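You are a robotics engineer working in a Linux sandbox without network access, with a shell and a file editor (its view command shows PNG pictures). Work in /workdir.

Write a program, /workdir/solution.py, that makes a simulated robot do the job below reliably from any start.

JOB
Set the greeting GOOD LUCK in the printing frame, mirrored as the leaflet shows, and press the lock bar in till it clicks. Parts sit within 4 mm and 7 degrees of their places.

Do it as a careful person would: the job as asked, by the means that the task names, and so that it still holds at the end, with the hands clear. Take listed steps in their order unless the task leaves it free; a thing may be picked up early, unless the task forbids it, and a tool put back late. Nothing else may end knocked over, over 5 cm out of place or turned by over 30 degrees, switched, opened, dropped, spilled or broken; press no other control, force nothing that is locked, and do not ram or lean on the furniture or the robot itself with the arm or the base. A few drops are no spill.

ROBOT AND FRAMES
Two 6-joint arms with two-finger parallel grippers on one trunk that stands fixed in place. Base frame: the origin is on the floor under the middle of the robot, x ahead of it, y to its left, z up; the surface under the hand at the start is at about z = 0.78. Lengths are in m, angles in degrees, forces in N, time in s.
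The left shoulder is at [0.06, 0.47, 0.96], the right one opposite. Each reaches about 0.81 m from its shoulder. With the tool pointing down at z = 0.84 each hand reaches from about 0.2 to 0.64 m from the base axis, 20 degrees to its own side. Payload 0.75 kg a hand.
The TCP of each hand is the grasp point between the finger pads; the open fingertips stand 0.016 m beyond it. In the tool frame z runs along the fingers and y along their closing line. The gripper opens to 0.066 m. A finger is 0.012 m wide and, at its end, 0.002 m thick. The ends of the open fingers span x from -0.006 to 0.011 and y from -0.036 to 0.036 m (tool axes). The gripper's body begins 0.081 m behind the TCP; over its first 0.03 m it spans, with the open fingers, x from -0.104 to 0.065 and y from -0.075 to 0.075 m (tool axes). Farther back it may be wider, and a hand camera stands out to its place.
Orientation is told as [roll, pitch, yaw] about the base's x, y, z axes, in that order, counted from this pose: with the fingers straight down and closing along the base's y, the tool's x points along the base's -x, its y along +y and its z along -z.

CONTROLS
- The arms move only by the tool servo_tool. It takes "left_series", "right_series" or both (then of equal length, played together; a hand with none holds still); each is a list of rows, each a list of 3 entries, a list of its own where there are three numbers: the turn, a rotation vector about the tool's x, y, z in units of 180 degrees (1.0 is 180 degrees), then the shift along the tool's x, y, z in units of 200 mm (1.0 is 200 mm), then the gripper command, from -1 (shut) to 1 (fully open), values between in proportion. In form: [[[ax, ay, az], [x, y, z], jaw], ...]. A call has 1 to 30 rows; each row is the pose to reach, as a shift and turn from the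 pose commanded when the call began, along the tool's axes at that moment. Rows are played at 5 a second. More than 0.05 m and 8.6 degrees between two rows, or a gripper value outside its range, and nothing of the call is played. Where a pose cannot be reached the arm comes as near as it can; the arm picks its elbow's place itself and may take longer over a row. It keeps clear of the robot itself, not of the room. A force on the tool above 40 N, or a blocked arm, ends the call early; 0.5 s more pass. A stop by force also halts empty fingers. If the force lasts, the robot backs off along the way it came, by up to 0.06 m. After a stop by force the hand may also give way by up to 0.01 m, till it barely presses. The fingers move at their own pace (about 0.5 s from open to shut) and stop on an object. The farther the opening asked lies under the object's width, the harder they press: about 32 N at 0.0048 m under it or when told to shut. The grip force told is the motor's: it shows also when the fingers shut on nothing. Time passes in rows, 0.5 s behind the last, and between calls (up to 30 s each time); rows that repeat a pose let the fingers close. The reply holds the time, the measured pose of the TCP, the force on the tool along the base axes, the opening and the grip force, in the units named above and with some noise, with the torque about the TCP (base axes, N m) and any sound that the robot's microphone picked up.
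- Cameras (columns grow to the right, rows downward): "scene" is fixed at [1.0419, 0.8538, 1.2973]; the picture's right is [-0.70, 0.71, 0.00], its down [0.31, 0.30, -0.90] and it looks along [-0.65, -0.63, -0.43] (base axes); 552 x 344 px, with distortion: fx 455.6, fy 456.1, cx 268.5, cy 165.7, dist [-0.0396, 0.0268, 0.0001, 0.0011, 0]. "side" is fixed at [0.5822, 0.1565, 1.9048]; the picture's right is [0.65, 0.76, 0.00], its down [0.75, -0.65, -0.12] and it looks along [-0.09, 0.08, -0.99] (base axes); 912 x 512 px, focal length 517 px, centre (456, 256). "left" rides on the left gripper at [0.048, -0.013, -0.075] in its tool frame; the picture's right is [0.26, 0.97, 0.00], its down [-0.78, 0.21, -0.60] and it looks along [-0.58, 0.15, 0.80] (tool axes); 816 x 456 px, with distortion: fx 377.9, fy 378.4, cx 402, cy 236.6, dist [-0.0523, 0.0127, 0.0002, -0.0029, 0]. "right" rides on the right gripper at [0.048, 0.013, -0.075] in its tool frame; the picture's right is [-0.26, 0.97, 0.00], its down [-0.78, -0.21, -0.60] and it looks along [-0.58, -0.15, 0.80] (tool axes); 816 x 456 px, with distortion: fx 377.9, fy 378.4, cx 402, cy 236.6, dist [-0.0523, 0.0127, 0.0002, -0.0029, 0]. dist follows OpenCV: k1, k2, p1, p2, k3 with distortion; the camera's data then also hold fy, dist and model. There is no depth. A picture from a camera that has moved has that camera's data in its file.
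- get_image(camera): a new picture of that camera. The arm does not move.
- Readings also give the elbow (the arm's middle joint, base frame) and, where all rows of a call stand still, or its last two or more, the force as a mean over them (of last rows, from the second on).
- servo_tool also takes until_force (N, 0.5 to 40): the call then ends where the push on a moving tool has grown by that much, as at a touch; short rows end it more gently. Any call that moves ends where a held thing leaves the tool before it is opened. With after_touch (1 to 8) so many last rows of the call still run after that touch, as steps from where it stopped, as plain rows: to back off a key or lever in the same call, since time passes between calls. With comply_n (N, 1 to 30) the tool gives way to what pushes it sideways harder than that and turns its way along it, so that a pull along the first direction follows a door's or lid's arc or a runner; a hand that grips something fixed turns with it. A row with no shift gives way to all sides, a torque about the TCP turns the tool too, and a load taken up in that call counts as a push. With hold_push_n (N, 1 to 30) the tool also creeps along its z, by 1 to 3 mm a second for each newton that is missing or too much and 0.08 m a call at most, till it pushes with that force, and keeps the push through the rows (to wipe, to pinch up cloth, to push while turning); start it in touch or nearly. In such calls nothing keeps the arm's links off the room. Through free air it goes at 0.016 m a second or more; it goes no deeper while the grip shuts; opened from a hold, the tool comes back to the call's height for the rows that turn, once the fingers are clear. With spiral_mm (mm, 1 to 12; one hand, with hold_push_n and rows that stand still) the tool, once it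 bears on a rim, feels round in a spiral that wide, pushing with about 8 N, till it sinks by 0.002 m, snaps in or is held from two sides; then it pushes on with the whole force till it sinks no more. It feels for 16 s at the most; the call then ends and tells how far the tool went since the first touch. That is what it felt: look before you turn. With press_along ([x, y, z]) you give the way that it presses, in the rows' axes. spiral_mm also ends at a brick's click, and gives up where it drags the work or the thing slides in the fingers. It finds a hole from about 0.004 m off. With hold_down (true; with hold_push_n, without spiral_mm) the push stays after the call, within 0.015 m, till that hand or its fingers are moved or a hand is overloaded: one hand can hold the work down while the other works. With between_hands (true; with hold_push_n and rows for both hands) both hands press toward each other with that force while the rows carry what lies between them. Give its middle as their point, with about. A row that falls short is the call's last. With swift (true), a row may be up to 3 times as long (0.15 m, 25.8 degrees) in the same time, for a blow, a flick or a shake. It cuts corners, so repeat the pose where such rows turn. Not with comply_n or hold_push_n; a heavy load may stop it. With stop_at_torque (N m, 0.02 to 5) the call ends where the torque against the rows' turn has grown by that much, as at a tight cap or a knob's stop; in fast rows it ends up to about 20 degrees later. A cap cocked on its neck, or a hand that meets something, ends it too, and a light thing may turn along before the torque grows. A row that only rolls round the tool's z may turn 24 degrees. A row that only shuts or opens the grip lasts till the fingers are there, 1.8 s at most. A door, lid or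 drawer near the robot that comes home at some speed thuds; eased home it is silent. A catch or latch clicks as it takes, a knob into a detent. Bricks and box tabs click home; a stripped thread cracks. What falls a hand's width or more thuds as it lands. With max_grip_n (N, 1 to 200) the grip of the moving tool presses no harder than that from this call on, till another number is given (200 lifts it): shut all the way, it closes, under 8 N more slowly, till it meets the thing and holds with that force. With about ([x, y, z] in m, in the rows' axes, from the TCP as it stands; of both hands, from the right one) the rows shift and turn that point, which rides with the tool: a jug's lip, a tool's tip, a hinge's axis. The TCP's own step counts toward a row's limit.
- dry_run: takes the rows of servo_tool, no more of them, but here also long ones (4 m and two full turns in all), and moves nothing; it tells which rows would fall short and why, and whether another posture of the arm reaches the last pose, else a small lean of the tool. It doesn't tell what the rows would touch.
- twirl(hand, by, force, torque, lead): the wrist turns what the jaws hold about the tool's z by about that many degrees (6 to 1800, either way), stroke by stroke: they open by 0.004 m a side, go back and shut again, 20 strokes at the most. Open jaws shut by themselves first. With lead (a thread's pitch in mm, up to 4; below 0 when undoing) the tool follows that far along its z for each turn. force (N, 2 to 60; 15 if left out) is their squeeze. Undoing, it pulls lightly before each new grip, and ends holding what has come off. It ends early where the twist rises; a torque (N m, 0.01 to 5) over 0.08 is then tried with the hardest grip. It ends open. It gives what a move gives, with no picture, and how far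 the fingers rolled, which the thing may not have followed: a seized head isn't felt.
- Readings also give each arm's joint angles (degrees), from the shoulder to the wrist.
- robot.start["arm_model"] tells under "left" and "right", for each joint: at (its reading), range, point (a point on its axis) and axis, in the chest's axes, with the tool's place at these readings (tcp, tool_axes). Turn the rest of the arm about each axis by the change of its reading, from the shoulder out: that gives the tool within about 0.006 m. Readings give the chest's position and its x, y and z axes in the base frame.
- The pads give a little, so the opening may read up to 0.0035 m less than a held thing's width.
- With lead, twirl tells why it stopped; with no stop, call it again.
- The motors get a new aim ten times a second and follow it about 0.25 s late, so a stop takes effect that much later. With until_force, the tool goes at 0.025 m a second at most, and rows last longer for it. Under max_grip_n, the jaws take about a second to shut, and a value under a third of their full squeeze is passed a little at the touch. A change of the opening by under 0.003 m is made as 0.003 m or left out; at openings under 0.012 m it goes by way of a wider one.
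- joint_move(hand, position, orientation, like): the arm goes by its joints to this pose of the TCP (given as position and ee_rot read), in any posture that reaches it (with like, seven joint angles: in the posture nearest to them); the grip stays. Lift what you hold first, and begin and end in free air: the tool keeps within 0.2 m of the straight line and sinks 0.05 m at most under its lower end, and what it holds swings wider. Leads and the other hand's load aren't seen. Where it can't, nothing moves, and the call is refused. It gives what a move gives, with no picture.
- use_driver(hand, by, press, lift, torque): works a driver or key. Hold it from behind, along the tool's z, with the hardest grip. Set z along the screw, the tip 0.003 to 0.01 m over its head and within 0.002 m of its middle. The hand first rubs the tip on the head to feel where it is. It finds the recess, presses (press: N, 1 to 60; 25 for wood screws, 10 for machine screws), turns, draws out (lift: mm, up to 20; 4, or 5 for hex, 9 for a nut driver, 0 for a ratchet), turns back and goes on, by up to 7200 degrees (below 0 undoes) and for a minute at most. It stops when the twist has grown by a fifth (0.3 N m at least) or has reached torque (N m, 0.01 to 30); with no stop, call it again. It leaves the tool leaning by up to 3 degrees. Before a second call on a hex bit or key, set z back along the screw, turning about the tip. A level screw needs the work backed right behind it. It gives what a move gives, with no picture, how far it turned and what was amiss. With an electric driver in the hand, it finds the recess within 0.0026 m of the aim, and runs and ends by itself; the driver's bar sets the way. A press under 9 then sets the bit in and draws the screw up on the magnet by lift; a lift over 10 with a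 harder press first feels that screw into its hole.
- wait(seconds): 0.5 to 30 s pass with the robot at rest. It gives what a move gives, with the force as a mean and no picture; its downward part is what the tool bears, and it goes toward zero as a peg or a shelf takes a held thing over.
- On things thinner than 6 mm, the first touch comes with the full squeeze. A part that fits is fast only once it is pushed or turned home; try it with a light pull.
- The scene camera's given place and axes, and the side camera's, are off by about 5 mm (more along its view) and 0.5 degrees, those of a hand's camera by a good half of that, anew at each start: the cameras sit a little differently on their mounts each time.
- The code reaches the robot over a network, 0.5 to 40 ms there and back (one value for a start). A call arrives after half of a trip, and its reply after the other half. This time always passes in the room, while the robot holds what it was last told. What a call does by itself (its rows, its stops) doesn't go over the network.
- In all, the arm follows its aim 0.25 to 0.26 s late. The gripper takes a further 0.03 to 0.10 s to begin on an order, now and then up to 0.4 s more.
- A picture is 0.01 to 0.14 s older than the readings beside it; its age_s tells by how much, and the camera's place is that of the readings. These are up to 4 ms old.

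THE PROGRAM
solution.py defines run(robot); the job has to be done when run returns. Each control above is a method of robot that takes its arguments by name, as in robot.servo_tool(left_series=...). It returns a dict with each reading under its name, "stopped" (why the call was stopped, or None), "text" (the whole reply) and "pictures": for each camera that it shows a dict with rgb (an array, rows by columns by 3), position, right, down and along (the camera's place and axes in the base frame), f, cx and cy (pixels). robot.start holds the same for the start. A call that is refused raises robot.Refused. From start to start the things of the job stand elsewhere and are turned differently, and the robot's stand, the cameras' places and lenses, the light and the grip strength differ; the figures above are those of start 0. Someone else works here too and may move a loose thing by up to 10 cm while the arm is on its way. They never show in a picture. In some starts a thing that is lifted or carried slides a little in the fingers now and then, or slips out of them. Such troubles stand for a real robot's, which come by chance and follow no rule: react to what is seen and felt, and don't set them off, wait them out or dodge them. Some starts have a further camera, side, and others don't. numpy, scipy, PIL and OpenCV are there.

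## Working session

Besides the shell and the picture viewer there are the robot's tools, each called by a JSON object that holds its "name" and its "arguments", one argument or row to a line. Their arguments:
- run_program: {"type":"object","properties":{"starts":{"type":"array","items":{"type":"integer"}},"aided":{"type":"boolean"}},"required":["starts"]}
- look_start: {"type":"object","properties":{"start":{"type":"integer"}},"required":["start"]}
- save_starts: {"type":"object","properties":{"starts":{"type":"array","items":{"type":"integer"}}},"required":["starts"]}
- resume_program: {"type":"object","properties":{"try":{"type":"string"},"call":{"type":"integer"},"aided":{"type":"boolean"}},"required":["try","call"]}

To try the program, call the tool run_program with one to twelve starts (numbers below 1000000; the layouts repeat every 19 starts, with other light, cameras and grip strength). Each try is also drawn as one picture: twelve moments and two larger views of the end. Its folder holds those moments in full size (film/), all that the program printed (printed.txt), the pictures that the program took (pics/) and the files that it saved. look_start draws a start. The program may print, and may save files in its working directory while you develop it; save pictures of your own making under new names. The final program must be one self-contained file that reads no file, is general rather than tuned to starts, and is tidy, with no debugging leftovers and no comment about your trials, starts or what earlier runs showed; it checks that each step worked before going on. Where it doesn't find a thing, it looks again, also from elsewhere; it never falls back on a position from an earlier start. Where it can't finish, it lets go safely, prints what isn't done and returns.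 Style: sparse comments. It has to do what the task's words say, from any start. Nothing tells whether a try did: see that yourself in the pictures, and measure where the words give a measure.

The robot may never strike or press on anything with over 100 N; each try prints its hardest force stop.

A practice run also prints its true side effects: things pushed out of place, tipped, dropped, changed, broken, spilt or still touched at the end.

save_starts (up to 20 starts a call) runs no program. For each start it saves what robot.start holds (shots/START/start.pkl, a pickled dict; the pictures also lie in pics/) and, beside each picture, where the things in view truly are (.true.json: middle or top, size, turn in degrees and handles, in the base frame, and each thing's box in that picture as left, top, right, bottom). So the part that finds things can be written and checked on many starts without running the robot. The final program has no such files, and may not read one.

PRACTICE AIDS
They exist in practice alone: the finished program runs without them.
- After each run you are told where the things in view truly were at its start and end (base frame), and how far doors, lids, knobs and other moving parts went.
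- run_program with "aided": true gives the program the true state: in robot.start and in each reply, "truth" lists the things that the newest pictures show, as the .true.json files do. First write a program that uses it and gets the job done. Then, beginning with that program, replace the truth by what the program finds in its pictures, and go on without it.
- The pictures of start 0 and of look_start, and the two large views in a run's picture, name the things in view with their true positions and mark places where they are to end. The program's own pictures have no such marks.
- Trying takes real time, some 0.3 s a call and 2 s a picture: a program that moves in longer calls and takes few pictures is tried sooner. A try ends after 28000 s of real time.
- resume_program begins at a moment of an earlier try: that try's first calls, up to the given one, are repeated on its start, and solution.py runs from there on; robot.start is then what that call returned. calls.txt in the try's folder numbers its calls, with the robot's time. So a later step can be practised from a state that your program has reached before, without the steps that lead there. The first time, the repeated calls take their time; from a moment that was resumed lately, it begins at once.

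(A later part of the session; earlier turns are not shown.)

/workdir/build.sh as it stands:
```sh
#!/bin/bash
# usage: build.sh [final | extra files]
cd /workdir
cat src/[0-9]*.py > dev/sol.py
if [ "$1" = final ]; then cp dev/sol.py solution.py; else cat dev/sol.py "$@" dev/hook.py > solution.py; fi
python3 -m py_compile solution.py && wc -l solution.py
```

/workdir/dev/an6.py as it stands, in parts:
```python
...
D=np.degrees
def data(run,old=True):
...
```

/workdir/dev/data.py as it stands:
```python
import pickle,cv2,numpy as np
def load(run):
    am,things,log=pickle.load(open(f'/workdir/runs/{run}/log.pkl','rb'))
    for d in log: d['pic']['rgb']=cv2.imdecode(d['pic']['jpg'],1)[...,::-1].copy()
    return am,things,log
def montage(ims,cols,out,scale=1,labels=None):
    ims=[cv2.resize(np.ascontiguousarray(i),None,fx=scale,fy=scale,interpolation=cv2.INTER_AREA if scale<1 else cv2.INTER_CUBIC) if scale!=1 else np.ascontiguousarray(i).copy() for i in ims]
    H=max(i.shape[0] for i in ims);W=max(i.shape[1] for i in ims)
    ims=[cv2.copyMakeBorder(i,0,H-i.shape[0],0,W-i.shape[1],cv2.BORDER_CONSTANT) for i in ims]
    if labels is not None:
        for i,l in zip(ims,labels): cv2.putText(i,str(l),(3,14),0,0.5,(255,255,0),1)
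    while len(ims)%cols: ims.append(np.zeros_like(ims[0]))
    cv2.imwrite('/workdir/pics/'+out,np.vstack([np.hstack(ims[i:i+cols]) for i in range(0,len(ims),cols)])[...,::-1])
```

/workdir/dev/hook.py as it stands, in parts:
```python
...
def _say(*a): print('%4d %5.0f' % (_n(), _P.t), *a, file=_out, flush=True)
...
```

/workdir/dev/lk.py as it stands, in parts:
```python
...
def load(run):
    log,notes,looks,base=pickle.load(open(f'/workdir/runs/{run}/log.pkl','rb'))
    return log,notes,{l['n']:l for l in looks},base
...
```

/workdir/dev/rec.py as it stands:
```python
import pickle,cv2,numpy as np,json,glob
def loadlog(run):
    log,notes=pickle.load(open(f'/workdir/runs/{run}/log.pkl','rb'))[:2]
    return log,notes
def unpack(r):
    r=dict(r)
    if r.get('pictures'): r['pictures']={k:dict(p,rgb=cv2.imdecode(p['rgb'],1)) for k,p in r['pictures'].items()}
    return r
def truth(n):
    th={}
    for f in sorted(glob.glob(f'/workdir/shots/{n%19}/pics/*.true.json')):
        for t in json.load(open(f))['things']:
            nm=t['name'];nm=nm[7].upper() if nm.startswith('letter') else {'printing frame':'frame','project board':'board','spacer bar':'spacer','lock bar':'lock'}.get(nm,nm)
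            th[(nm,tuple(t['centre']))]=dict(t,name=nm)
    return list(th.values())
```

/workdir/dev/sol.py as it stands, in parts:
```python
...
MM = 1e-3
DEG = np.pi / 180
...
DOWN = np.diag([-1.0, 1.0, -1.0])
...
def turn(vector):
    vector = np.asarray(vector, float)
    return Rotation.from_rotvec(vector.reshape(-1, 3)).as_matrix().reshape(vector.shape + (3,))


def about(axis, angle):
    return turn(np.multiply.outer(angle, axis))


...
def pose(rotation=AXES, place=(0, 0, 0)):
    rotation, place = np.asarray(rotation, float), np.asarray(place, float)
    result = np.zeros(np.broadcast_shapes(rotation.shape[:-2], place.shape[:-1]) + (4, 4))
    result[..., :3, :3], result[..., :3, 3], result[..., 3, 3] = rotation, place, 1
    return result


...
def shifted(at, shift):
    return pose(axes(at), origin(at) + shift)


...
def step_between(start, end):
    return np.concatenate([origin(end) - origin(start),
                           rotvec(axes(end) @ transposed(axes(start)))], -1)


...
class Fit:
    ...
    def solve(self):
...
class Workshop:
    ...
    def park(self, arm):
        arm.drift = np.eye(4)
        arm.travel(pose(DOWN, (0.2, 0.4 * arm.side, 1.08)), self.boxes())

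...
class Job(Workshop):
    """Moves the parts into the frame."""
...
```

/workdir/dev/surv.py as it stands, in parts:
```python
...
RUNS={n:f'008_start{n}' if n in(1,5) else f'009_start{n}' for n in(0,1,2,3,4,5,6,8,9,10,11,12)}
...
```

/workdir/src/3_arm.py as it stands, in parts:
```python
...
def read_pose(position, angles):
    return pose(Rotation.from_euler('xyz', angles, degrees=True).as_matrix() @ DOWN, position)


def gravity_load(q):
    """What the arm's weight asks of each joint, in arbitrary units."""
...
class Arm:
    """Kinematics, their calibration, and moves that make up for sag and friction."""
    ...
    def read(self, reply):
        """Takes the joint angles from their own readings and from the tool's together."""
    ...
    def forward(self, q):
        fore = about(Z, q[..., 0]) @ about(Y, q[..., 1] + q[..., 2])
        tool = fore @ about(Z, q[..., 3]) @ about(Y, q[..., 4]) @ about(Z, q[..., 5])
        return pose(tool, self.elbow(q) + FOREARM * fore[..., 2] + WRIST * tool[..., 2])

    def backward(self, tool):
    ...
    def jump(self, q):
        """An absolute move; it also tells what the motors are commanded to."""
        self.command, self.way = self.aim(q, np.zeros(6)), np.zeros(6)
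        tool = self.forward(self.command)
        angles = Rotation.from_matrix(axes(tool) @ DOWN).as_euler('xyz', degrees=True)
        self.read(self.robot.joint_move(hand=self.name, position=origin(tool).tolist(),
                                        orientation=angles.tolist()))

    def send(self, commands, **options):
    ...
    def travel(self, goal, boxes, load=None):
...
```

```bash
cd /workdir/dev && cat > an7.py <<'EOF'
from an6 import *
O=data('010_start11')
for o in O:
    if int(sys.argv[1])<=o['n']<=int(sys.argv[2]):
        lag=D(o['c']-o['qq']+S.Arm.SAG*o['L']);m=D(o['way']*(S.Arm.DRAG+S.Arm.DRAG_PER_LOAD*abs(o['L'])))
        print(o['n'],o['hand'][0],len(o['path']),'dq',D(o['dq']).round(1),'lag',lag,'res',lag-m)
EOF
python3 an7.py 0 135
```

```text
3 r 13 dq [0. 0. 0. 0. 0. 0.] lag [-0.02 -0.43  0.68  0.15  0.23 -0.06] res [ 0.13 -0.2   0.26  0.04  0.07  0.11]
4 l 18 dq [0. 0. 0. 0. 0. 0.] lag [ 0.27 -0.55  0.55 -0.12 -0.15 -0.21] res [ 0.12 -0.09  0.06  0.01  0.03 -0.04]
6 l 9 dq [-11.5  30.2 -31.   -2.4   8.4  17.6] lag [-0.03  0.84 -0.6  -0.18  0.36  0.51] res [ 0.12  0.13 -0.12 -0.04  0.19  0.34]
8 l 11 dq [-16.4   1.5  -7.1  10.9   6.9  27.7] lag [-0.19  0.8  -0.51  0.    0.27  0.17] res [-0.04  0.08 -0.04 -0.13  0.09 -0.  ]
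11 l 37 dq [  7.4   0.9  -3.   43.8   8.5 205.8] lag [0.18 0.71 0.14 0.05 0.11 0.46] res [ 0.03 -0.01 -0.32 -0.09 -0.07  0.29]
14 l 34 dq [  27.6  -51.    45.2  -24.6   23.3 -165.4] lag [ 0.46 -0.4   0.53 -0.36  0.21 -0.08] res [ 0.31 -0.17  0.11 -0.25  0.05  0.09]
15 r 19 dq [  7.5  19.4  -4.   27.4 -48.1  86. ] lag [ 0.17  0.43 -0.56  0.07 -0.04  0.28] res [ 0.02 -0.02 -0.07 -0.06  0.14  0.11]
17 r 9 dq [ 11.6  30.2 -31.2   2.4   8.8 -17.7] lag [ 0.1   0.91 -0.54  0.12  0.11 -0.32] res [-0.05  0.19 -0.06 -0.02 -0.07 -0.15]
19 r 11 dq [ 16.4   1.4  -6.5 -10.5   6.4 -27.8] lag [ 0.31  0.95 -1.03 -0.49  0.5   0.14] res [ 0.16  0.23 -0.55 -0.36  0.32  0.31]
22 r 37 dq [  -7.5    0.8   -3.3  -44.3    8.3 -205.7] lag [ 0.01  0.77  0.26 -0.08  0.15 -0.1 ] res [ 0.16  0.05 -0.2   0.05  0.32  0.07]
24 r 12 dq [  3.8  30.1 -17.3   0.  -32.7 -14.7] lag [ 0.11  0.97 -0.31  0.13 -0.11 -0.29] res [-0.04  0.02  0.19  0.    0.08 -0.12]
26 r 11 dq [  1.6  -0.7  -0.4 -16.5  28.   44.1] lag [ 0.05  0.99 -0.64  0.02  0.45  0.02] res [-0.1   0.08 -0.18  0.17  0.29 -0.15]
28 r 8 dq [-13.4 -27.7  47.    2.7 -36.9 -28.7] lag [-0.03 -0.63  0.29 -0.   -0.03  0.03] res [ 0.12  0.1  -0.17 -0.13  0.15  0.2 ]
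30 r 7 dq [ 13.2  -9.5  14.1 -11.4  11.6  33.9] lag [ 0.08 -0.76  0.45  0.06  0.23 -0.06] res [-0.07 -0.14  0.02  0.2   0.07 -0.23]
32 r 8 dq [  3.8  12.1 -18.3  11.   -7.4 -33.9] lag [ 0.    0.59 -0.35  0.21 -0.13 -0.26] res [-0.15 -0.17  0.11  0.08  0.04 -0.09]
34 r 7 dq [  9.1  25.5 -44.1   0.4  26.7  11.3] lag [ 0.04  1.1  -0.36 -0.07 -0.06  0.32] res [-0.11  0.17  0.11 -0.21 -0.23  0.15]
36 r 7 dq [13.2  0.3 -0.2 -3.5 15.1 24.4] lag [ 0.06  0.86 -0.16 -0.35  0.27  0.29] res [-0.09 -0.04  0.27 -0.2   0.11  0.12]
39 r 30 dq [-24.2  -6.2   5.7  53.5  20.7 137. ] lag [-0.11 -0.95  0.42  0.08 -0.18  0.49] res [ 0.04 -0.12  0.02 -0.04 -0.    0.32]
41 r 8 dq [-11.8 -25.6  41.3   1.7 -17.8  -1.9] lag [-0.04 -0.46  0.18  0.22 -0.04  0.05] res [ 0.11  0.17 -0.21  0.1   0.13  0.22]
43 r 13 dq [-21.7 -49.8  17.9 -16.4  16.7  -3.4] lag [-0.9  -0.43 -0.48  0.09  0.44 -0.78] res [-0.75 -0.2  -0.05  0.2   0.28 -0.61]
45 l 39 dq [-22.   58.6 -25.8  26.6 -66.6 189.2] lag [ 0.21  0.86 -0.43  0.   -0.16  0.06] res [ 0.06  0.08  0.05  0.13  0.02 -0.11]
47 l 11 dq [  3.   -5.8   9.2  18.2  15.2 -51.9] lag [ 0.16 -0.75  0.7   0.3  -0.05 -0.21] res [ 0.01 -0.04  0.25  0.16 -0.22 -0.04]
49 l 8 dq [ 18.3 -14.6  20.8  -5.6 -22.7  29.1] lag [ 0.26 -0.96  0.86 -0.52 -0.16  0.77] res [ 0.11 -0.36  0.4  -0.39  0.02  0.6 ]
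51 l 8 dq [-14.2  -9.9  11.2   9.6  22.2 -45.1] lag [-0.11 -0.5   0.28 -0.1   0.52 -0.04] res [ 0.04 -0.03 -0.14 -0.24  0.36  0.13]
53 l 11 dq [ -9.1   5.1  -5.5  -3.2 -16.3  34.2] lag [-0.09  0.39 -0.27  0.1  -0.36  0.12] res [ 0.06 -0.16  0.17  0.23 -0.19 -0.05]
55 l 8 dq [-14.5  19.7 -26.6  -0.1  21.1 -20.9] lag [-0.35  0.63 -0.31  0.2   0.34 -0.47] res [-0.2  -0.08  0.13  0.34  0.18 -0.3 ]
57 l 20 dq [ -3.5  16.6 -30.8 -33.1  52.1 -86.9] lag [ 0.05  0.68 -0.53 -0.08  0.21 -0.31] res [-0.1  -0.09 -0.15  0.04  0.03 -0.14]
59 l 11 dq [ 17.8 -22.1  32.9 -15.1 -15.1 -25.9] lag [ 0.35 -0.86  0.62 -0.18 -0.25 -0.08] res [ 0.2  -0.26  0.25 -0.06 -0.07  0.09]
61 l 8 dq [ 20.8 -16.5  20.4   0.7  -4.8   6.4] lag [ 0.58 -0.36  0.48  0.21 -0.47  0.6 ] res [ 0.43  0.09  0.12  0.1  -0.29  0.43]
63 l 17 dq [ -27.4   54.7  -68.8    2.9   -9.1 -107.8] lag [-0.24  0.61 -0.06  0.03  0.22 -0.24] res [-0.09 -0.3   0.37 -0.09  0.06 -0.07]
65 l 4 dq [-0.5  1.8 -0.8  1.  -0.1 -0.9] lag [-0.11  0.87 -0.33  0.07 -0.06 -0.37] res [ 0.04 -0.05  0.1  -0.04  0.1  -0.2 ]
66 l 5 dq [ 0.   1.   1.3 -0.  -2.4 -0.3] lag [ 0.14  0.99  0.38 -0.13 -0.08 -0.18] res [-0.01  0.07 -0.04 -0.02  0.08 -0.01]
68 l 5 dq [ 0.2 -1.9 -2.5 -0.2  4.5 -0.2] lag [ 0.02 -1.02 -0.07  0.13  0.03 -0.1 ] res [-0.13 -0.1   0.35  0.24 -0.13  0.07]
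70 l 31 dq [ 16.2 -19.   33.2  -0.4 -14.6 190.9] lag [ 0.29 -0.62  0.04 -0.07  0.3   0.34] res [ 0.14  0.17 -0.37  0.04  0.46  0.17]
72 l 4 dq [ 0.2  1.   0.5 -0.  -1.4  0.8] lag [ 0.27  0.8   0.35 -0.55 -0.11  0.54] res [ 0.12  0.01 -0.05 -0.44  0.05  0.37]
73 l 4 dq [ 0.3  1.3  0.3 -0.6 -1.3  0.7] lag [ 0.09  0.68  0.72 -0.17 -0.64  0.1 ] res [-0.06 -0.12  0.32 -0.06 -0.48 -0.07]
74 l 6 dq [-0.2  1.1  0.8  0.2 -2.1 -0.4] lag [-0.06  0.77  0.67 -0.   -0.64 -0.02] res [ 0.09 -0.03  0.28 -0.11 -0.48  0.15]
76 l 2 dq [ 0.  -0.1  0.1  0.   0.2  0.8] lag [ 0.28 -0.92  0.9   0.08  0.09  0.21] res [ 0.13 -0.12  0.5  -0.03 -0.07  0.04]
77 l 2 dq [ 0.  -0.3  0.6  0.  -0.8  0.1] lag [ 0.37 -0.7   0.49  0.15  0.19  0.13] res [ 0.22  0.1   0.09  0.04  0.35 -0.04]
79 l 5 dq [ 0.3 -3.1 -1.2  0.3  4.6  0.3] lag [ 0.14 -0.68 -0.51  0.07  0.01 -0.15] res [-0.01  0.11 -0.11 -0.04 -0.15 -0.32]
82 l 23 dq [  13.8  -67.6   30.5    0.5   37.3 -111.3] lag [ 0.26 -0.29 -0.53 -0.05  0.32  0.07] res [ 0.11 -0.06 -0.11 -0.16  0.16  0.24]
83 r 28 dq [  21.    63.1  -21.4   -0.6  -41.6 -130.4] lag [ 0.2   0.87 -0.61 -0.03  0.   -0.  ] res [ 0.05  0.13 -0.22  0.09  0.16  0.17]
85 r 4 dq [-0.4  1.   1.3  1.5 -2.8 -1.3] lag [-0.08  0.81  0.24 -0.01 -0.06  0.16] res [ 0.07  0.07 -0.15 -0.12  0.1   0.33]
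86 r 5 dq [ 0.   2.   0.5 -0.2 -2.6  0.2] lag [ 0.21  0.79  0.46 -0.02 -0.15  0.26] res [0.06 0.04 0.08 0.09 0.01 0.09]
87 r 1 dq [ 0.1  0.   0.4 -0.  -0.2  0.2] lag [0.14 0.76 0.14 0.02 0.07 0.12] res [-0.01  0.01 -0.24  0.13  0.23 -0.05]
88 r 2 dq [ 0.  -0.  -0.1  0.   0.2 -0.1] lag [-0.16  0.75 -0.54  0.12  0.2   0.03] res [-0.01  0.01 -0.16  0.01  0.04  0.2 ]
90 r 5 dq [-0.1 -3.3 -1.5 -0.   4.7 -0. ] lag [-0.1  -0.72 -0.51  0.07  0.3   0.13] res [ 0.05  0.02 -0.12 -0.04  0.14 -0.04]
91 r 11 dq [ 16.5  15.4 -27.5  -0.7  12.1 -11.1] lag [ 0.1   1.04 -0.6   0.1   0.03 -0.3 ] res [-0.05  0.18 -0.18  0.21 -0.13 -0.13]
93 r 6 dq [ 0.1  2.1  1.4 -0.3 -3.3 -0.2] lag [ 0.14  1.05 -0.17 -0.04  0.25  0.02] res [-0.01  0.19 -0.58  0.07  0.41  0.19]
94 r 3 dq [ 0.1  0.6  0.1 -0.  -0.9  0. ] lag [ 0.05  1.15 -0.13 -0.05  0.28  0.05] res [-0.1   0.29 -0.53  0.07  0.44  0.22]
96 r 5 dq [ 0.1 -2.5 -1.4 -0.3  3.8 -0. ] lag [ 0.06 -0.75 -0.84  0.07  0.72  0.15] res [-0.09  0.11 -0.43  0.18  0.56  0.32]
100 r 32 dq [-38.  -78.   47.4   0.5  31.4 142. ] lag [ 0.07 -0.4  -0.41  0.16  0.11  0.52] res [ 0.22 -0.17  0.01  0.05 -0.05  0.35]
102 l 32 dq [-37.5  77.6 -47.9  -0.3 -29.6 142.7] lag [-0.11  0.88 -0.32 -0.15  0.18  0.19] res [ 0.04  0.02  0.1  -0.04  0.02  0.02]
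104 l 4 dq [ 0.6  1.1  1.  -0.4 -2.3  0.4] lag [-0.09  0.69  0.81 -0.05 -0.48 -0.26] res [-0.24 -0.18  0.39  0.07 -0.32 -0.43]
105 l 2 dq [-0.3 -0.4  0.8 -0.  -0.6 -0.3] lag [-0.16 -0.58  0.11  0.24 -0.05 -0.12] res [-0.01  0.28 -0.3   0.13  0.11  0.05]
106 l 2 dq [ 0. -0. -0. -0. -0.  0.] lag [-0.25  0.96 -0.93  0.32  0.5  -0.21] res [-0.1   0.1  -0.52  0.21  0.34 -0.04]
107 l 5 dq [-0.1  1.6  0.9  0.5 -2.1 -0.3] lag [-0.23  1.01 -0.08 -0.03 -0.08 -0.  ] res [-0.08  0.14 -0.48 -0.15  0.08  0.17]
108 l 2 dq [-0.   0.3 -0.7 -0.4  0.5  0.1] lag [-0.19  0.84 -0.4  -0.07 -0.06  0.06] res [-0.04 -0.03  0.01  0.04 -0.22 -0.11]
109 l 1 dq [-0.  -0.   0.   0.1 -0.4  0.2] lag [-0.12 -0.82  0.4  -0.12 -0.07 -0.02] res [ 0.03  0.05 -0.01 -0.01  0.09 -0.19]
111 l 5 dq [-0.  -2.3 -1.8 -0.   4.4  0. ] lag [-0.15 -1.03 -0.37 -0.16  0.2  -0.15] res [ 0.   -0.17  0.04 -0.05  0.04  0.02]
113 l 40 dq [  21.2   -9.1   14.5    0.3   -6.  -215.1] lag [ 0.04 -0.9   0.59  0.06 -0.06 -0.55] res [-0.11 -0.1   0.18 -0.06  0.1  -0.38]
115 l 4 dq [-0.7 -0.1  2.7 -0.5 -3.8 -0.3] lag [-0.11 -0.96  0.61  0.02 -0.35 -0.15] res [ 0.04 -0.17  0.2   0.13 -0.19  0.02]
116 l 1 dq [ 0.  -0.1  0.1  0.1 -0.1 -0. ] lag [ 0.16 -0.99  0.57  0.17 -0.41 -0.11] res [ 0.01 -0.2   0.17  0.05 -0.25  0.06]
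117 l 4 dq [ 0.1  0.8  1.1  0.  -2.6  0.1] lag [ 0.06  1.04  0.08 -0.02  0.21 -0.11] res [-0.09  0.25 -0.32  0.1   0.37 -0.28]
118 l 1 dq [ 0.   0.4 -0.3  0.   0.4 -0.1] lag [-0.23  0.81 -0.51 -0.06  0.27 -0.06] res [-0.08  0.01 -0.12  0.06  0.11 -0.23]
119 l 2 dq [-0.1 -0.1 -0.5  0.1  0.6 -0. ] lag [-0.25 -1.02 -0.14 -0.11 -0.09 -0.07] res [-0.1  -0.22  0.26  0.   -0.25  0.1 ]
120 l 6 dq [-0.1  1.3  0.5 -0.1 -1.8 -0. ] lag [-0.25  0.81  0.71 -0.04 -0.46 -0.08] res [-0.1   0.01  0.31  0.07 -0.3   0.09]
122 l 3 dq [ 0.4 -0.7  1.1 -0.1 -0.4  0.5] lag [-0.04 -0.67  0.3   0.29  0.04 -0.26] res [-0.19  0.12 -0.1   0.18  0.2  -0.43]
123 l 2 dq [-0.   0.2 -0.2  0.2  0.1  0. ] lag [-0.31  0.91 -0.33  0.2   0.33 -0.23] res [-0.16  0.12  0.07  0.09  0.17 -0.06]
125 l 5 dq [-0.2 -2.5 -2.1  0.4  5.3 -0.4] lag [-0.21 -1.12  0.09  0.04 -0.2  -0.04] res [-0.06 -0.33  0.5  -0.07 -0.36  0.13]
128 l 24 dq [  6.7 -25.6  41.8  -0.7 -15.1 137.9] lag [ 0.04 -0.71  0.58  0.1  -0.21 -0.1 ] res [-0.11 -0.16  0.23  0.21 -0.05 -0.27]
130 l 4 dq [ 0.3  1.6  1.7  0.1 -4.   1.1] lag [-0.23  0.44  0.27  0.25  0.02 -0.46] res [-0.38 -0.12 -0.07  0.14  0.18 -0.63]
131 l 5 dq [-0.4  2.6  0.7  0.4 -3.3 -0.5] lag [-0.13  0.47  0.43 -0.11 -0.2   0.13] res [ 0.02 -0.1   0.1  -0.22 -0.04  0.3 ]
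133 l 5 dq [-0.1 -4.8 -1.4 -0.   6.2  0.1] lag [-0.13 -0.57 -0.5  -0.01  0.37 -0.07] res [ 0.02 -0.03 -0.14 -0.12  0.21  0.1 ]
134 l 24 dq [  -9.    26.9  -45.7   -0.4   18.7 -140.9] lag [-0.32  0.92 -0.58  0.03  0.11 -0.46] res [-0.17  0.13 -0.17  0.14 -0.05 -0.29]
```

```bash
cd /workdir/dev && cat > an8.py <<'EOF'
from an6 import *
run='010_start11'
O=data(run);log,notes,looks,base=load(run);R0=type("R",(),dict(start=unpack(log[0][2])))
for h in('left','right'):
    a=S.Arm(R0,h);T=[];G=[];W=[];LL=[];DQ=[]
    for o in O:
        if o['hand']!=h: continue
        r=log[o['n']][2];q=o['qq'];J=S.step_between(a.forward(q),a.forward(q+1e-5*np.eye(6)))/1e-5
        T.append(J@np.r_[r[h+'_force'],r[h+'_torque']]);G.append(D(o['c']-q+S.Arm.SAG*o['L']));W.append(o['way']);LL.append(o['L']);DQ.append(D(o['dq']))
    T,G,W,LL,DQ=map(np.array,(T,G,W,LL,DQ))
    for j in range(6):
        M=np.c_[T[:,j],LL[:,j],np.ones(len(T))];x=np.linalg.lstsq(M,G[:,j],rcond=None)[0]
        ok=(np.abs(DQ[:,j])>.5)&(np.sign(DQ[:,j])==W[:,j])
        M2=np.c_[W[:,j],W[:,j]*abs(LL[:,j]),LL[:,j],np.ones(len(T))][ok];y=np.linalg.lstsq(M2,T[ok,j],rcond=None)[0]
        print(h,j,'lag~torque',x,'res %.3f'%(G[:,j]-M@x).std(),'sd',G[:,j].std().round(2),'| torque~way',y,'res(deg) %.3f'%((T[ok,j]-M2@y).std()*abs(x[0])))
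EOF
python3 an8.py
```

```text
left 0 lag~torque [-0.17  0.   -0.02] res 0.196 sd 0.2 | torque~way [-0.07  0.    0.   -0.  ] res(deg) 0.053
left 1 lag~torque [-0.37  0.46 -0.48] res 0.678 sd 0.82 | torque~way [-0.49 -0.32  0.26 -0.24] res(deg) 0.380
left 2 lag~torque [-0.18 -0.5   0.49] res 0.274 sd 0.42 | torque~way [ 0.56 -2.31  1.11 -1.06] res(deg) 0.156
left 3 lag~torque [-0.43 -0.21 -0.01] res 0.176 sd 0.18 | torque~way [-0.07  0.35  0.15  0.04] res(deg) 0.038
left 4 lag~torque [ 0.02 -0.07  0.04] res 0.271 sd 0.27 | torque~way [ 0.3   0.36  1.46 -0.18] res(deg) 0.021
left 5 lag~torque [-1.11  0.   -0.07] res 0.257 sd 0.26 | torque~way [ 0.  0.  0. -0.] res(deg) 0.040
right 0 lag~torque [-0.04  0.    0.02] res 0.243 sd 0.24 | torque~way [-0.12  0.    0.   -0.04] res(deg) 0.020
right 1 lag~torque [-0.42  0.34 -0.09] res 0.653 sd 0.88 | torque~way [ 0.17 -0.9   0.08  0.43] res(deg) 0.454
right 2 lag~torque [-0.26  0.5  -0.54] res 0.301 sd 0.5 | torque~way [-0.3  -1.08  1.52 -1.14] res(deg) 0.221
right 3 lag~torque [-0.03 -0.34  0.17] res 0.677 sd 0.68 | torque~way [-0.   -0.02  0.24 -0.01] res(deg) 0.004
right 4 lag~torque [ 0.03 -0.35  0.14] res 0.221 sd 0.25 | torque~way [-0.05  1.    0.77  0.16] res(deg) 0.027
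right 5 lag~torque [-2.24  0.   -0.08] res 0.746 sd 0.75 | torque~way [0.02 0.   0.   0.  ] res(deg) 0.076
```

```bash
cd /workdir && cat > dev/exp2.py <<'EOF'

def run(robot):
    job = Job(robot); arm = job.arms[0]
    for a in job.arms: a.jump(a.q - np.array([0, 14, 0, 0, 0, 0]) * DEG)
    job.park(job.arms[1])
    goal = pose(about(Z, 0.5) @ DOWN, (0.42, 0.1, 0.90))
    arm.travel(goal, [])
    def show(tag):
        _say(tag, ' '.join('%5.2f' % v for v in np.degrees(arm.command - arm.q)))
    c0 = arm.command
    up = arm.backward(shifted(arm.forward(c0), 25 * MM * Z))
    for k in range(5):
        arm.send(list(np.linspace(c0, up, 4)) + [up]); show('up  ')
        arm.send(list(np.linspace(up, c0, 4)) + [c0]); show('down')
    way = np.array([1, -1, 1, 1, 1, 1]) * 0.6 * DEG
    for k in range(14):
        arm.send([arm.command + way]); show('ramp1')
    for k in range(10):
        arm.send([arm.command - way] * 5); show('ramp5')
    for k in range(10):
        arm.send([arm.command - way / 3] * 2); show('small')
    for k in range(6):
        arm.send(list(arm.command + np.linspace(0, 1, 6)[:, None] * way * 2) ); show('six')
        arm.send([arm.command]); show('  same')
EOF
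./build.sh dev/exp2.py
```

```text
1802 solution.py
```

{"name": "run_program", "arguments": {
  "starts": [11],
  "aided": true
}}

```text
start 11: the program ran to its end; ended at 72 s after 60 calls; force stops 0; side effects: none; picture: runs/012_start11/film.png
truly, at the start (base frame, m): printing frame middle [0.434, 0.119, 0.797], turned 56.0 degrees; letter g block middle [0.364, -0.004, 0.801], turned -130.0 degrees; letter o block middle [0.362, -0.149, 0.801], turned 152.0 degrees; letter o block middle [0.311, 0.291, 0.801], turned 104.0 degrees; letter d block middle [0.365, -0.085, 0.801], turned 10.0 degrees; letter l block middle [0.323, 0.331, 0.801], turned 170.0 degrees; letter u block middle [0.331, 0.184, 0.801], turned 172.0 degrees; letter c block middle [0.384, 0.317, 0.801], turned 69.0 degrees; letter k block middle [0.455, -0.063, 0.801], turned -27.0 degrees; spacer bar middle [0.279, 0.152, 0.797], turned -89.0 degrees; lock bar middle [0.273, -0.162, 0.798], turned 113.0 degrees; letter p block middle [0.413, -0.126, 0.801], turned -89.0 degrees; project board middle [0.35, 0.089, 0.784], turned -91.0 degrees; letter q block middle [0.294, 0.243, 0.801], turned -99.0 degrees; letter t block middle [0.358, 0.242, 0.801], turned -84.0 degrees; paper towel middle [0.62, -0.104, 0.784], its own corners [[0.525, -0.026, 0.785], [0.512, -0.163, 0.784], [0.716, -0.183, 0.785], [0.729, -0.046, 0.787]], 100% lying open
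truly, at the end (base frame, m): printing frame middle [0.434, 0.119, 0.797], turned 56.0 degrees; letter g block middle [0.364, -0.004, 0.801], turned -130.0 degrees; letter o block middle [0.362, -0.149, 0.801], turned 152.0 degrees; letter o block middle [0.311, 0.291, 0.801], turned 104.0 degrees; letter d block middle [0.365, -0.085, 0.801], turned 10.0 degrees; letter l block middle [0.323, 0.331, 0.801], turned 170.0 degrees; letter u block middle [0.331, 0.184, 0.801], turned 172.0 degrees; letter c block middle [0.384, 0.317, 0.801], turned 69.0 degrees; letter k block middle [0.455, -0.063, 0.801], turned -27.0 degrees; spacer bar middle [0.279, 0.152, 0.797], turned -89.0 degrees; lock bar middle [0.273, -0.162, 0.798], turned 113.0 degrees; letter t block middle [0.358, 0.242, 0.801], turned -84.0 degrees; card offcut middle [0.566, 0.237, 0.783], its own corners [[0.578, 0.281, 0.783], [0.522, 0.225, 0.783], [0.554, 0.193, 0.783], [0.61, 0.25, 0.783]], 100% lying open; letter q block middle [0.294, 0.243, 0.801], turned -99.0 degrees; project board middle [0.35, 0.089, 0.784], turned -91.0 degrees; ink pad lid middle [0.59, 0.318, 0.8], turned 73.0 degrees
cpu 0 calls 61 pics 0
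```

```bash
cd /workdir && cut -c12-150 runs/012_start11/trace.txt
```

```text
up    0.16 -0.83 -1.37  0.00  0.41 -0.19
down  0.14 -0.07 -0.68 -0.01  0.19 -0.17
up    0.16 -0.83 -1.51  0.01  0.49 -0.09
down  0.14 -0.22  0.08 -0.01 -0.36 -0.10
up    0.15 -0.94 -1.31 -0.02  0.54 -0.09
down  0.13 -0.24 -0.17 -0.02 -0.10 -0.11
up    0.15 -0.96 -1.92  0.00  0.74 -0.09
down  0.13 -0.23 -0.24 -0.02 -0.09 -0.10
up    0.09 -0.97 -0.84  0.01  0.32 -0.08
down  0.05 -0.31 -0.15 -0.01 -0.01 -0.10
ramp1 -0.01 -0.89 -0.14  0.21  0.28 -0.10
ramp1  0.10 -1.49 -0.06  0.03  0.31  0.02
ramp1 -0.14 -2.07  0.00  0.38  0.18 -0.10
ramp1  0.03 -2.13 -0.24  0.30  0.12  0.12
ramp1  0.11 -1.99 -0.26  0.21  0.71 -0.10
ramp1 -0.05 -2.08  0.10  0.28  0.18 -0.10
ramp1 -0.01 -2.14  0.22  0.41  0.10  0.01
ramp1 -0.02 -2.22  0.44  0.50  0.08 -0.10
ramp1  0.34 -2.14  0.02  0.00  0.28  0.32
ramp1  0.08 -2.07  0.06  0.22  0.36  0.12
ramp1 -0.05 -2.43  0.53  0.29 -0.21 -0.08
ramp1  0.12 -2.16  0.49  0.09  0.07  0.22
ramp1  0.07 -2.23  0.45  0.19  0.00  0.13
ramp1  0.00 -1.98  0.25  0.41  0.17  0.01
ramp5 -0.02 -1.43 -0.02 -0.21 -0.68 -0.20
ramp5 -0.06 -0.82 -0.29 -0.11 -0.42 -0.18
ramp5 -0.15 -0.69 -0.19 -0.30 -0.69 -0.40
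ramp5 -0.08 -0.46 -0.60  0.02 -0.22 -0.38
ramp5 -0.07 -0.31 -0.86 -0.22 -0.18 -0.39
ramp5 -0.22 -0.76 -0.08  0.00 -0.41 -0.19
ramp5 -0.07 -0.46 -0.60 -0.30 -0.23 -0.08
ramp5 -0.15 -0.38 -0.67 -0.19 -0.39 -0.29
ramp5 -0.15 -0.50 -0.69 -0.12 -0.59 -0.49
ramp5 -0.06 -0.21 -1.05 -0.32 -0.11  0.02
small -0.25 -0.32 -0.85 -0.10 -0.31 -0.17
small -0.06 -0.37 -0.73 -0.32 -0.36  0.00
small -0.16 -0.36 -0.72 -0.12 -0.44 -0.09
small -0.13 -0.53 -0.48 -0.29 -0.52 -0.08
small -0.20 -0.54 -0.49 -0.09 -0.52 -0.19
small -0.18 -0.38 -0.65  0.08  0.03 -0.18
small -0.31 -0.46 -0.79 -0.10 -0.21 -0.39
small  0.03 -0.25 -0.97 -0.02 -0.20 -0.09
small -0.13 -0.48 -0.60 -0.09 -0.40 -0.29
small -0.02 -0.34 -0.77  0.02 -0.31 -0.17
six  0.10 -1.53 -0.37  0.02  0.38  0.01
  same  0.08 -1.52 -0.38  0.02  0.37  0.01
six -0.03 -2.24  0.06  0.30  0.21 -0.10
  same -0.05 -2.21  0.06  0.30  0.20 -0.08
six -0.05 -2.07  0.20  0.49 -0.02 -0.09
  same -0.05 -2.05  0.17  0.39 -0.03 -0.09
six  0.09 -2.11  0.23  0.13  0.17  0.04
  same  0.08 -2.08  0.20  0.13  0.17  0.04
six  0.11 -2.16  0.18  0.31  0.06  0.01
  same  0.11 -2.13  0.15  0.31  0.02  0.00
six  0.11 -1.86 -0.09  0.19  0.39  0.01
  same  0.10 -1.83 -0.14  0.20  0.41 -0.06
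```

```bash
cd /workdir/dev && cat > an9.py <<'EOF'
from surv import *
np.set_printoptions(precision=2,suppress=True,linewidth=220)
D=np.degrees;ALL=[]
for n,run in RUNS.items():
    log,notes=loadlog(run);R0=type("R",(),dict(start=unpack(log[0][2])));A={h:S.Arm(R0,h) for h in('left','right')}
    cmd={};prev={};rows={h:[] for h in A}
    for name,kw,r in log[1:]:
        if name=='joint_move': h=kw['hand'];cmd[h]=S.read_pose(kw['position'],kw['orientation']);A[h].read(r)
        if name=='servo_tool':
            h='left' if 'left_series' in kw else 'right';a=A[h];R=kw[h+'_series'];q0=a.q;a.read(r)
            P=[cmd[h]@S.pose(S.turn(np.array(x[0])*np.pi),np.array(x[1])*.2) for x in R];cmd[h]=P[-1]
            if len(R)>=30 or len(R)<5: continue
            c=a.backward(np.array(P));w=np.sign(c[-1]-c[-4]);ok=(abs(D(c[-1]-c[-4]))>.3)&(np.sign(a.q-q0)==w)&(abs(D(a.q-q0))>3)
            L=S.gravity_load(a.q);res=D(c[-1]-a.q+S.Arm.SAG*L-w*(S.Arm.DRAG+S.Arm.DRAG_PER_LOAD*abs(L)))
            rows[h].append(np.where(ok,[res,res*w,w,L],np.nan))
    for h in A:
        x=np.array(rows[h]);ALL.append(x);print(n,h[0],'sag',np.nanmedian(x[:,0],0),'drag',np.nanmedian(x[:,1],0))
x=np.concatenate(ALL)
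for j in range(6):
    r,_,w,L=x[~np.isnan(x[:,0,j]),:,j].T;M=np.c_[-L,w,w*abs(L)];wt=np.ones(len(r))
    for _ in range(5): p=np.linalg.solve(M.T@(M*wt[:,None])+1e-3*np.eye(3),M.T@(r*wt));e=r-M@p;wt=1/(1+(e/.25)**2)
    print(j,len(r),'dSAG,dDRAG,dDPL',p,'mad',1.48*np.median(abs(e)))
EOF
python3 an9.py 2>&1 | grep -v Warn
```

```text
0 l sag [-0.07 -0.13  0.07  0.01  0.11 -0.09] drag [ 0.09 -0.08 -0.13  0.01 -0.11  0.09]
0 r sag [ 0.02 -0.05 -0.04  0.01 -0.05  0.03] drag [-0.05  0.08 -0.08 -0.05  0.05  0.19]
1 l sag [-0.01 -0.06  0.22 -0.08 -0.18  0.06] drag [-0.04 -0.   -0.15 -0.05 -0.03  0.04]
1 r sag [-0.02 -0.11  0.18 -0.12  0.    0.06] drag [ 0.    0.14  0.2  -0.11  0.   -0.04]
2 l sag [-0.04 -0.08 -0.09 -0.   -0.02  0.04] drag [-0.06  0.03 -0.01 -0.   -0.06 -0.04]
2 r sag [-0.05  0.04  0.03 -0.05  0.02 -0.05] drag [ 0.04  0.05 -0.15 -0.05  0.01 -0.08]
3 l sag [ 0.06 -0.1  -0.03 -0.06  0.09  0.08] drag [ 0.06  0.02 -0.04  0.    0.05  0.06]
3 r sag [ 0.02 -0.03  0.02 -0.05  0.02  0.03] drag [-0.03  0.02 -0.01  0.01  0.02  0.06]
4 l sag [-0.01 -0.06 -0.11  0.02 -0.02  0.  ] drag [0.03 0.08 0.06 0.08 0.1  0.18]
4 r sag [ 0.04  0.04 -0.04 -0.14  0.08  0.06] drag [ 0.04  0.11  0.03  0.01  0.08 -0.03]
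5 l sag [ 0.02  0.01 -0.03  0.08  0.09  0.05] drag [-0.03  0.01  0.08 -0.05  0.05  0.02]
5 r sag [-0.04 -0.08  0.16  0.02 -0.06  0.01] drag [-0.    0.06  0.01 -0.05 -0.07  0.1 ]
6 l sag [ 0.09 -0.07  0.04 -0.21  0.06 -0.01] drag [ 0.03 -0.02 -0.03 -0.07  0.11 -0.01]
6 r sag [-0.01 -0.08 -0.04 -0.07 -0.    0.19] drag [ 0.07  0.02 -0.01  0.02 -0.01 -0.19]
8 l sag [ 0.   -0.04 -0.06  0.05  0.13  0.05] drag [ 0.05 -0.01 -0.08 -0.03  0.04  0.01]
8 r sag [ 0.05 -0.11  0.07  0.01 -0.03 -0.01] drag [ 0.08  0.05 -0.11 -0.01 -0.05 -0.01]
9 l sag [-0.06 -0.03 -0.19  0.08  0.12 -0.02] drag [ 0.13  0.02  0.07  0.12 -0.1   0.04]
9 r sag [ 0.02 -0.01 -0.06 -0.    0.07  0.03] drag [ 0.01  0.11  0.16 -0.01  0.06  0.1 ]
10 l sag [-0.03 -0.18  0.04  0.1  -0.02  0.01] drag [ 0.05 -0.02 -0.15 -0.14  0.02  0.18]
10 r sag [-0.02  0.09  0.06  0.12 -0.03 -0.05] drag [-0.04 -0.1   0.03  0.12 -0.02 -0.02]
11 l sag [ 0.   -0.   -0.01  0.01 -0.06  0.03] drag [-0.01  0.03  0.13  0.01  0.   -0.08]
11 r sag [-0.08 -0.   -0.1   0.02  0.02  0.  ] drag [ 0.02  0.04  0.07  0.07  0.02 -0.06]
12 l sag [-0.   -0.11  0.06 -0.11  0.02 -0.19] drag [ 0.01 -0.   -0.07 -0.01  0.02 -0.08]
12 r sag [ 0.03 -0.04  0.07  0.03  0.02  0.  ] drag [ 0.01  0.03 -0.05 -0.04  0.    0.01]
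0 293 dSAG,dDRAG,dDPL [0.   0.01 0.  ] mad 0.12734139613695122
1 291 dSAG,dDRAG,dDPL [ 0.01  0.1  -0.09] mad 0.16402507884031833
2 247 dSAG,dDRAG,dDPL [ 0.    0.29 -0.3 ] mad 0.23706371905997378
3 231 dSAG,dDRAG,dDPL [-0.08 -0.03  0.11] mad 0.1724232320467175
4 327 dSAG,dDRAG,dDPL [-0.    0.04 -0.14] mad 0.1896353533888559
5 364 dSAG,dDRAG,dDPL [0.   0.02 0.  ] mad 0.2628123644777811
```

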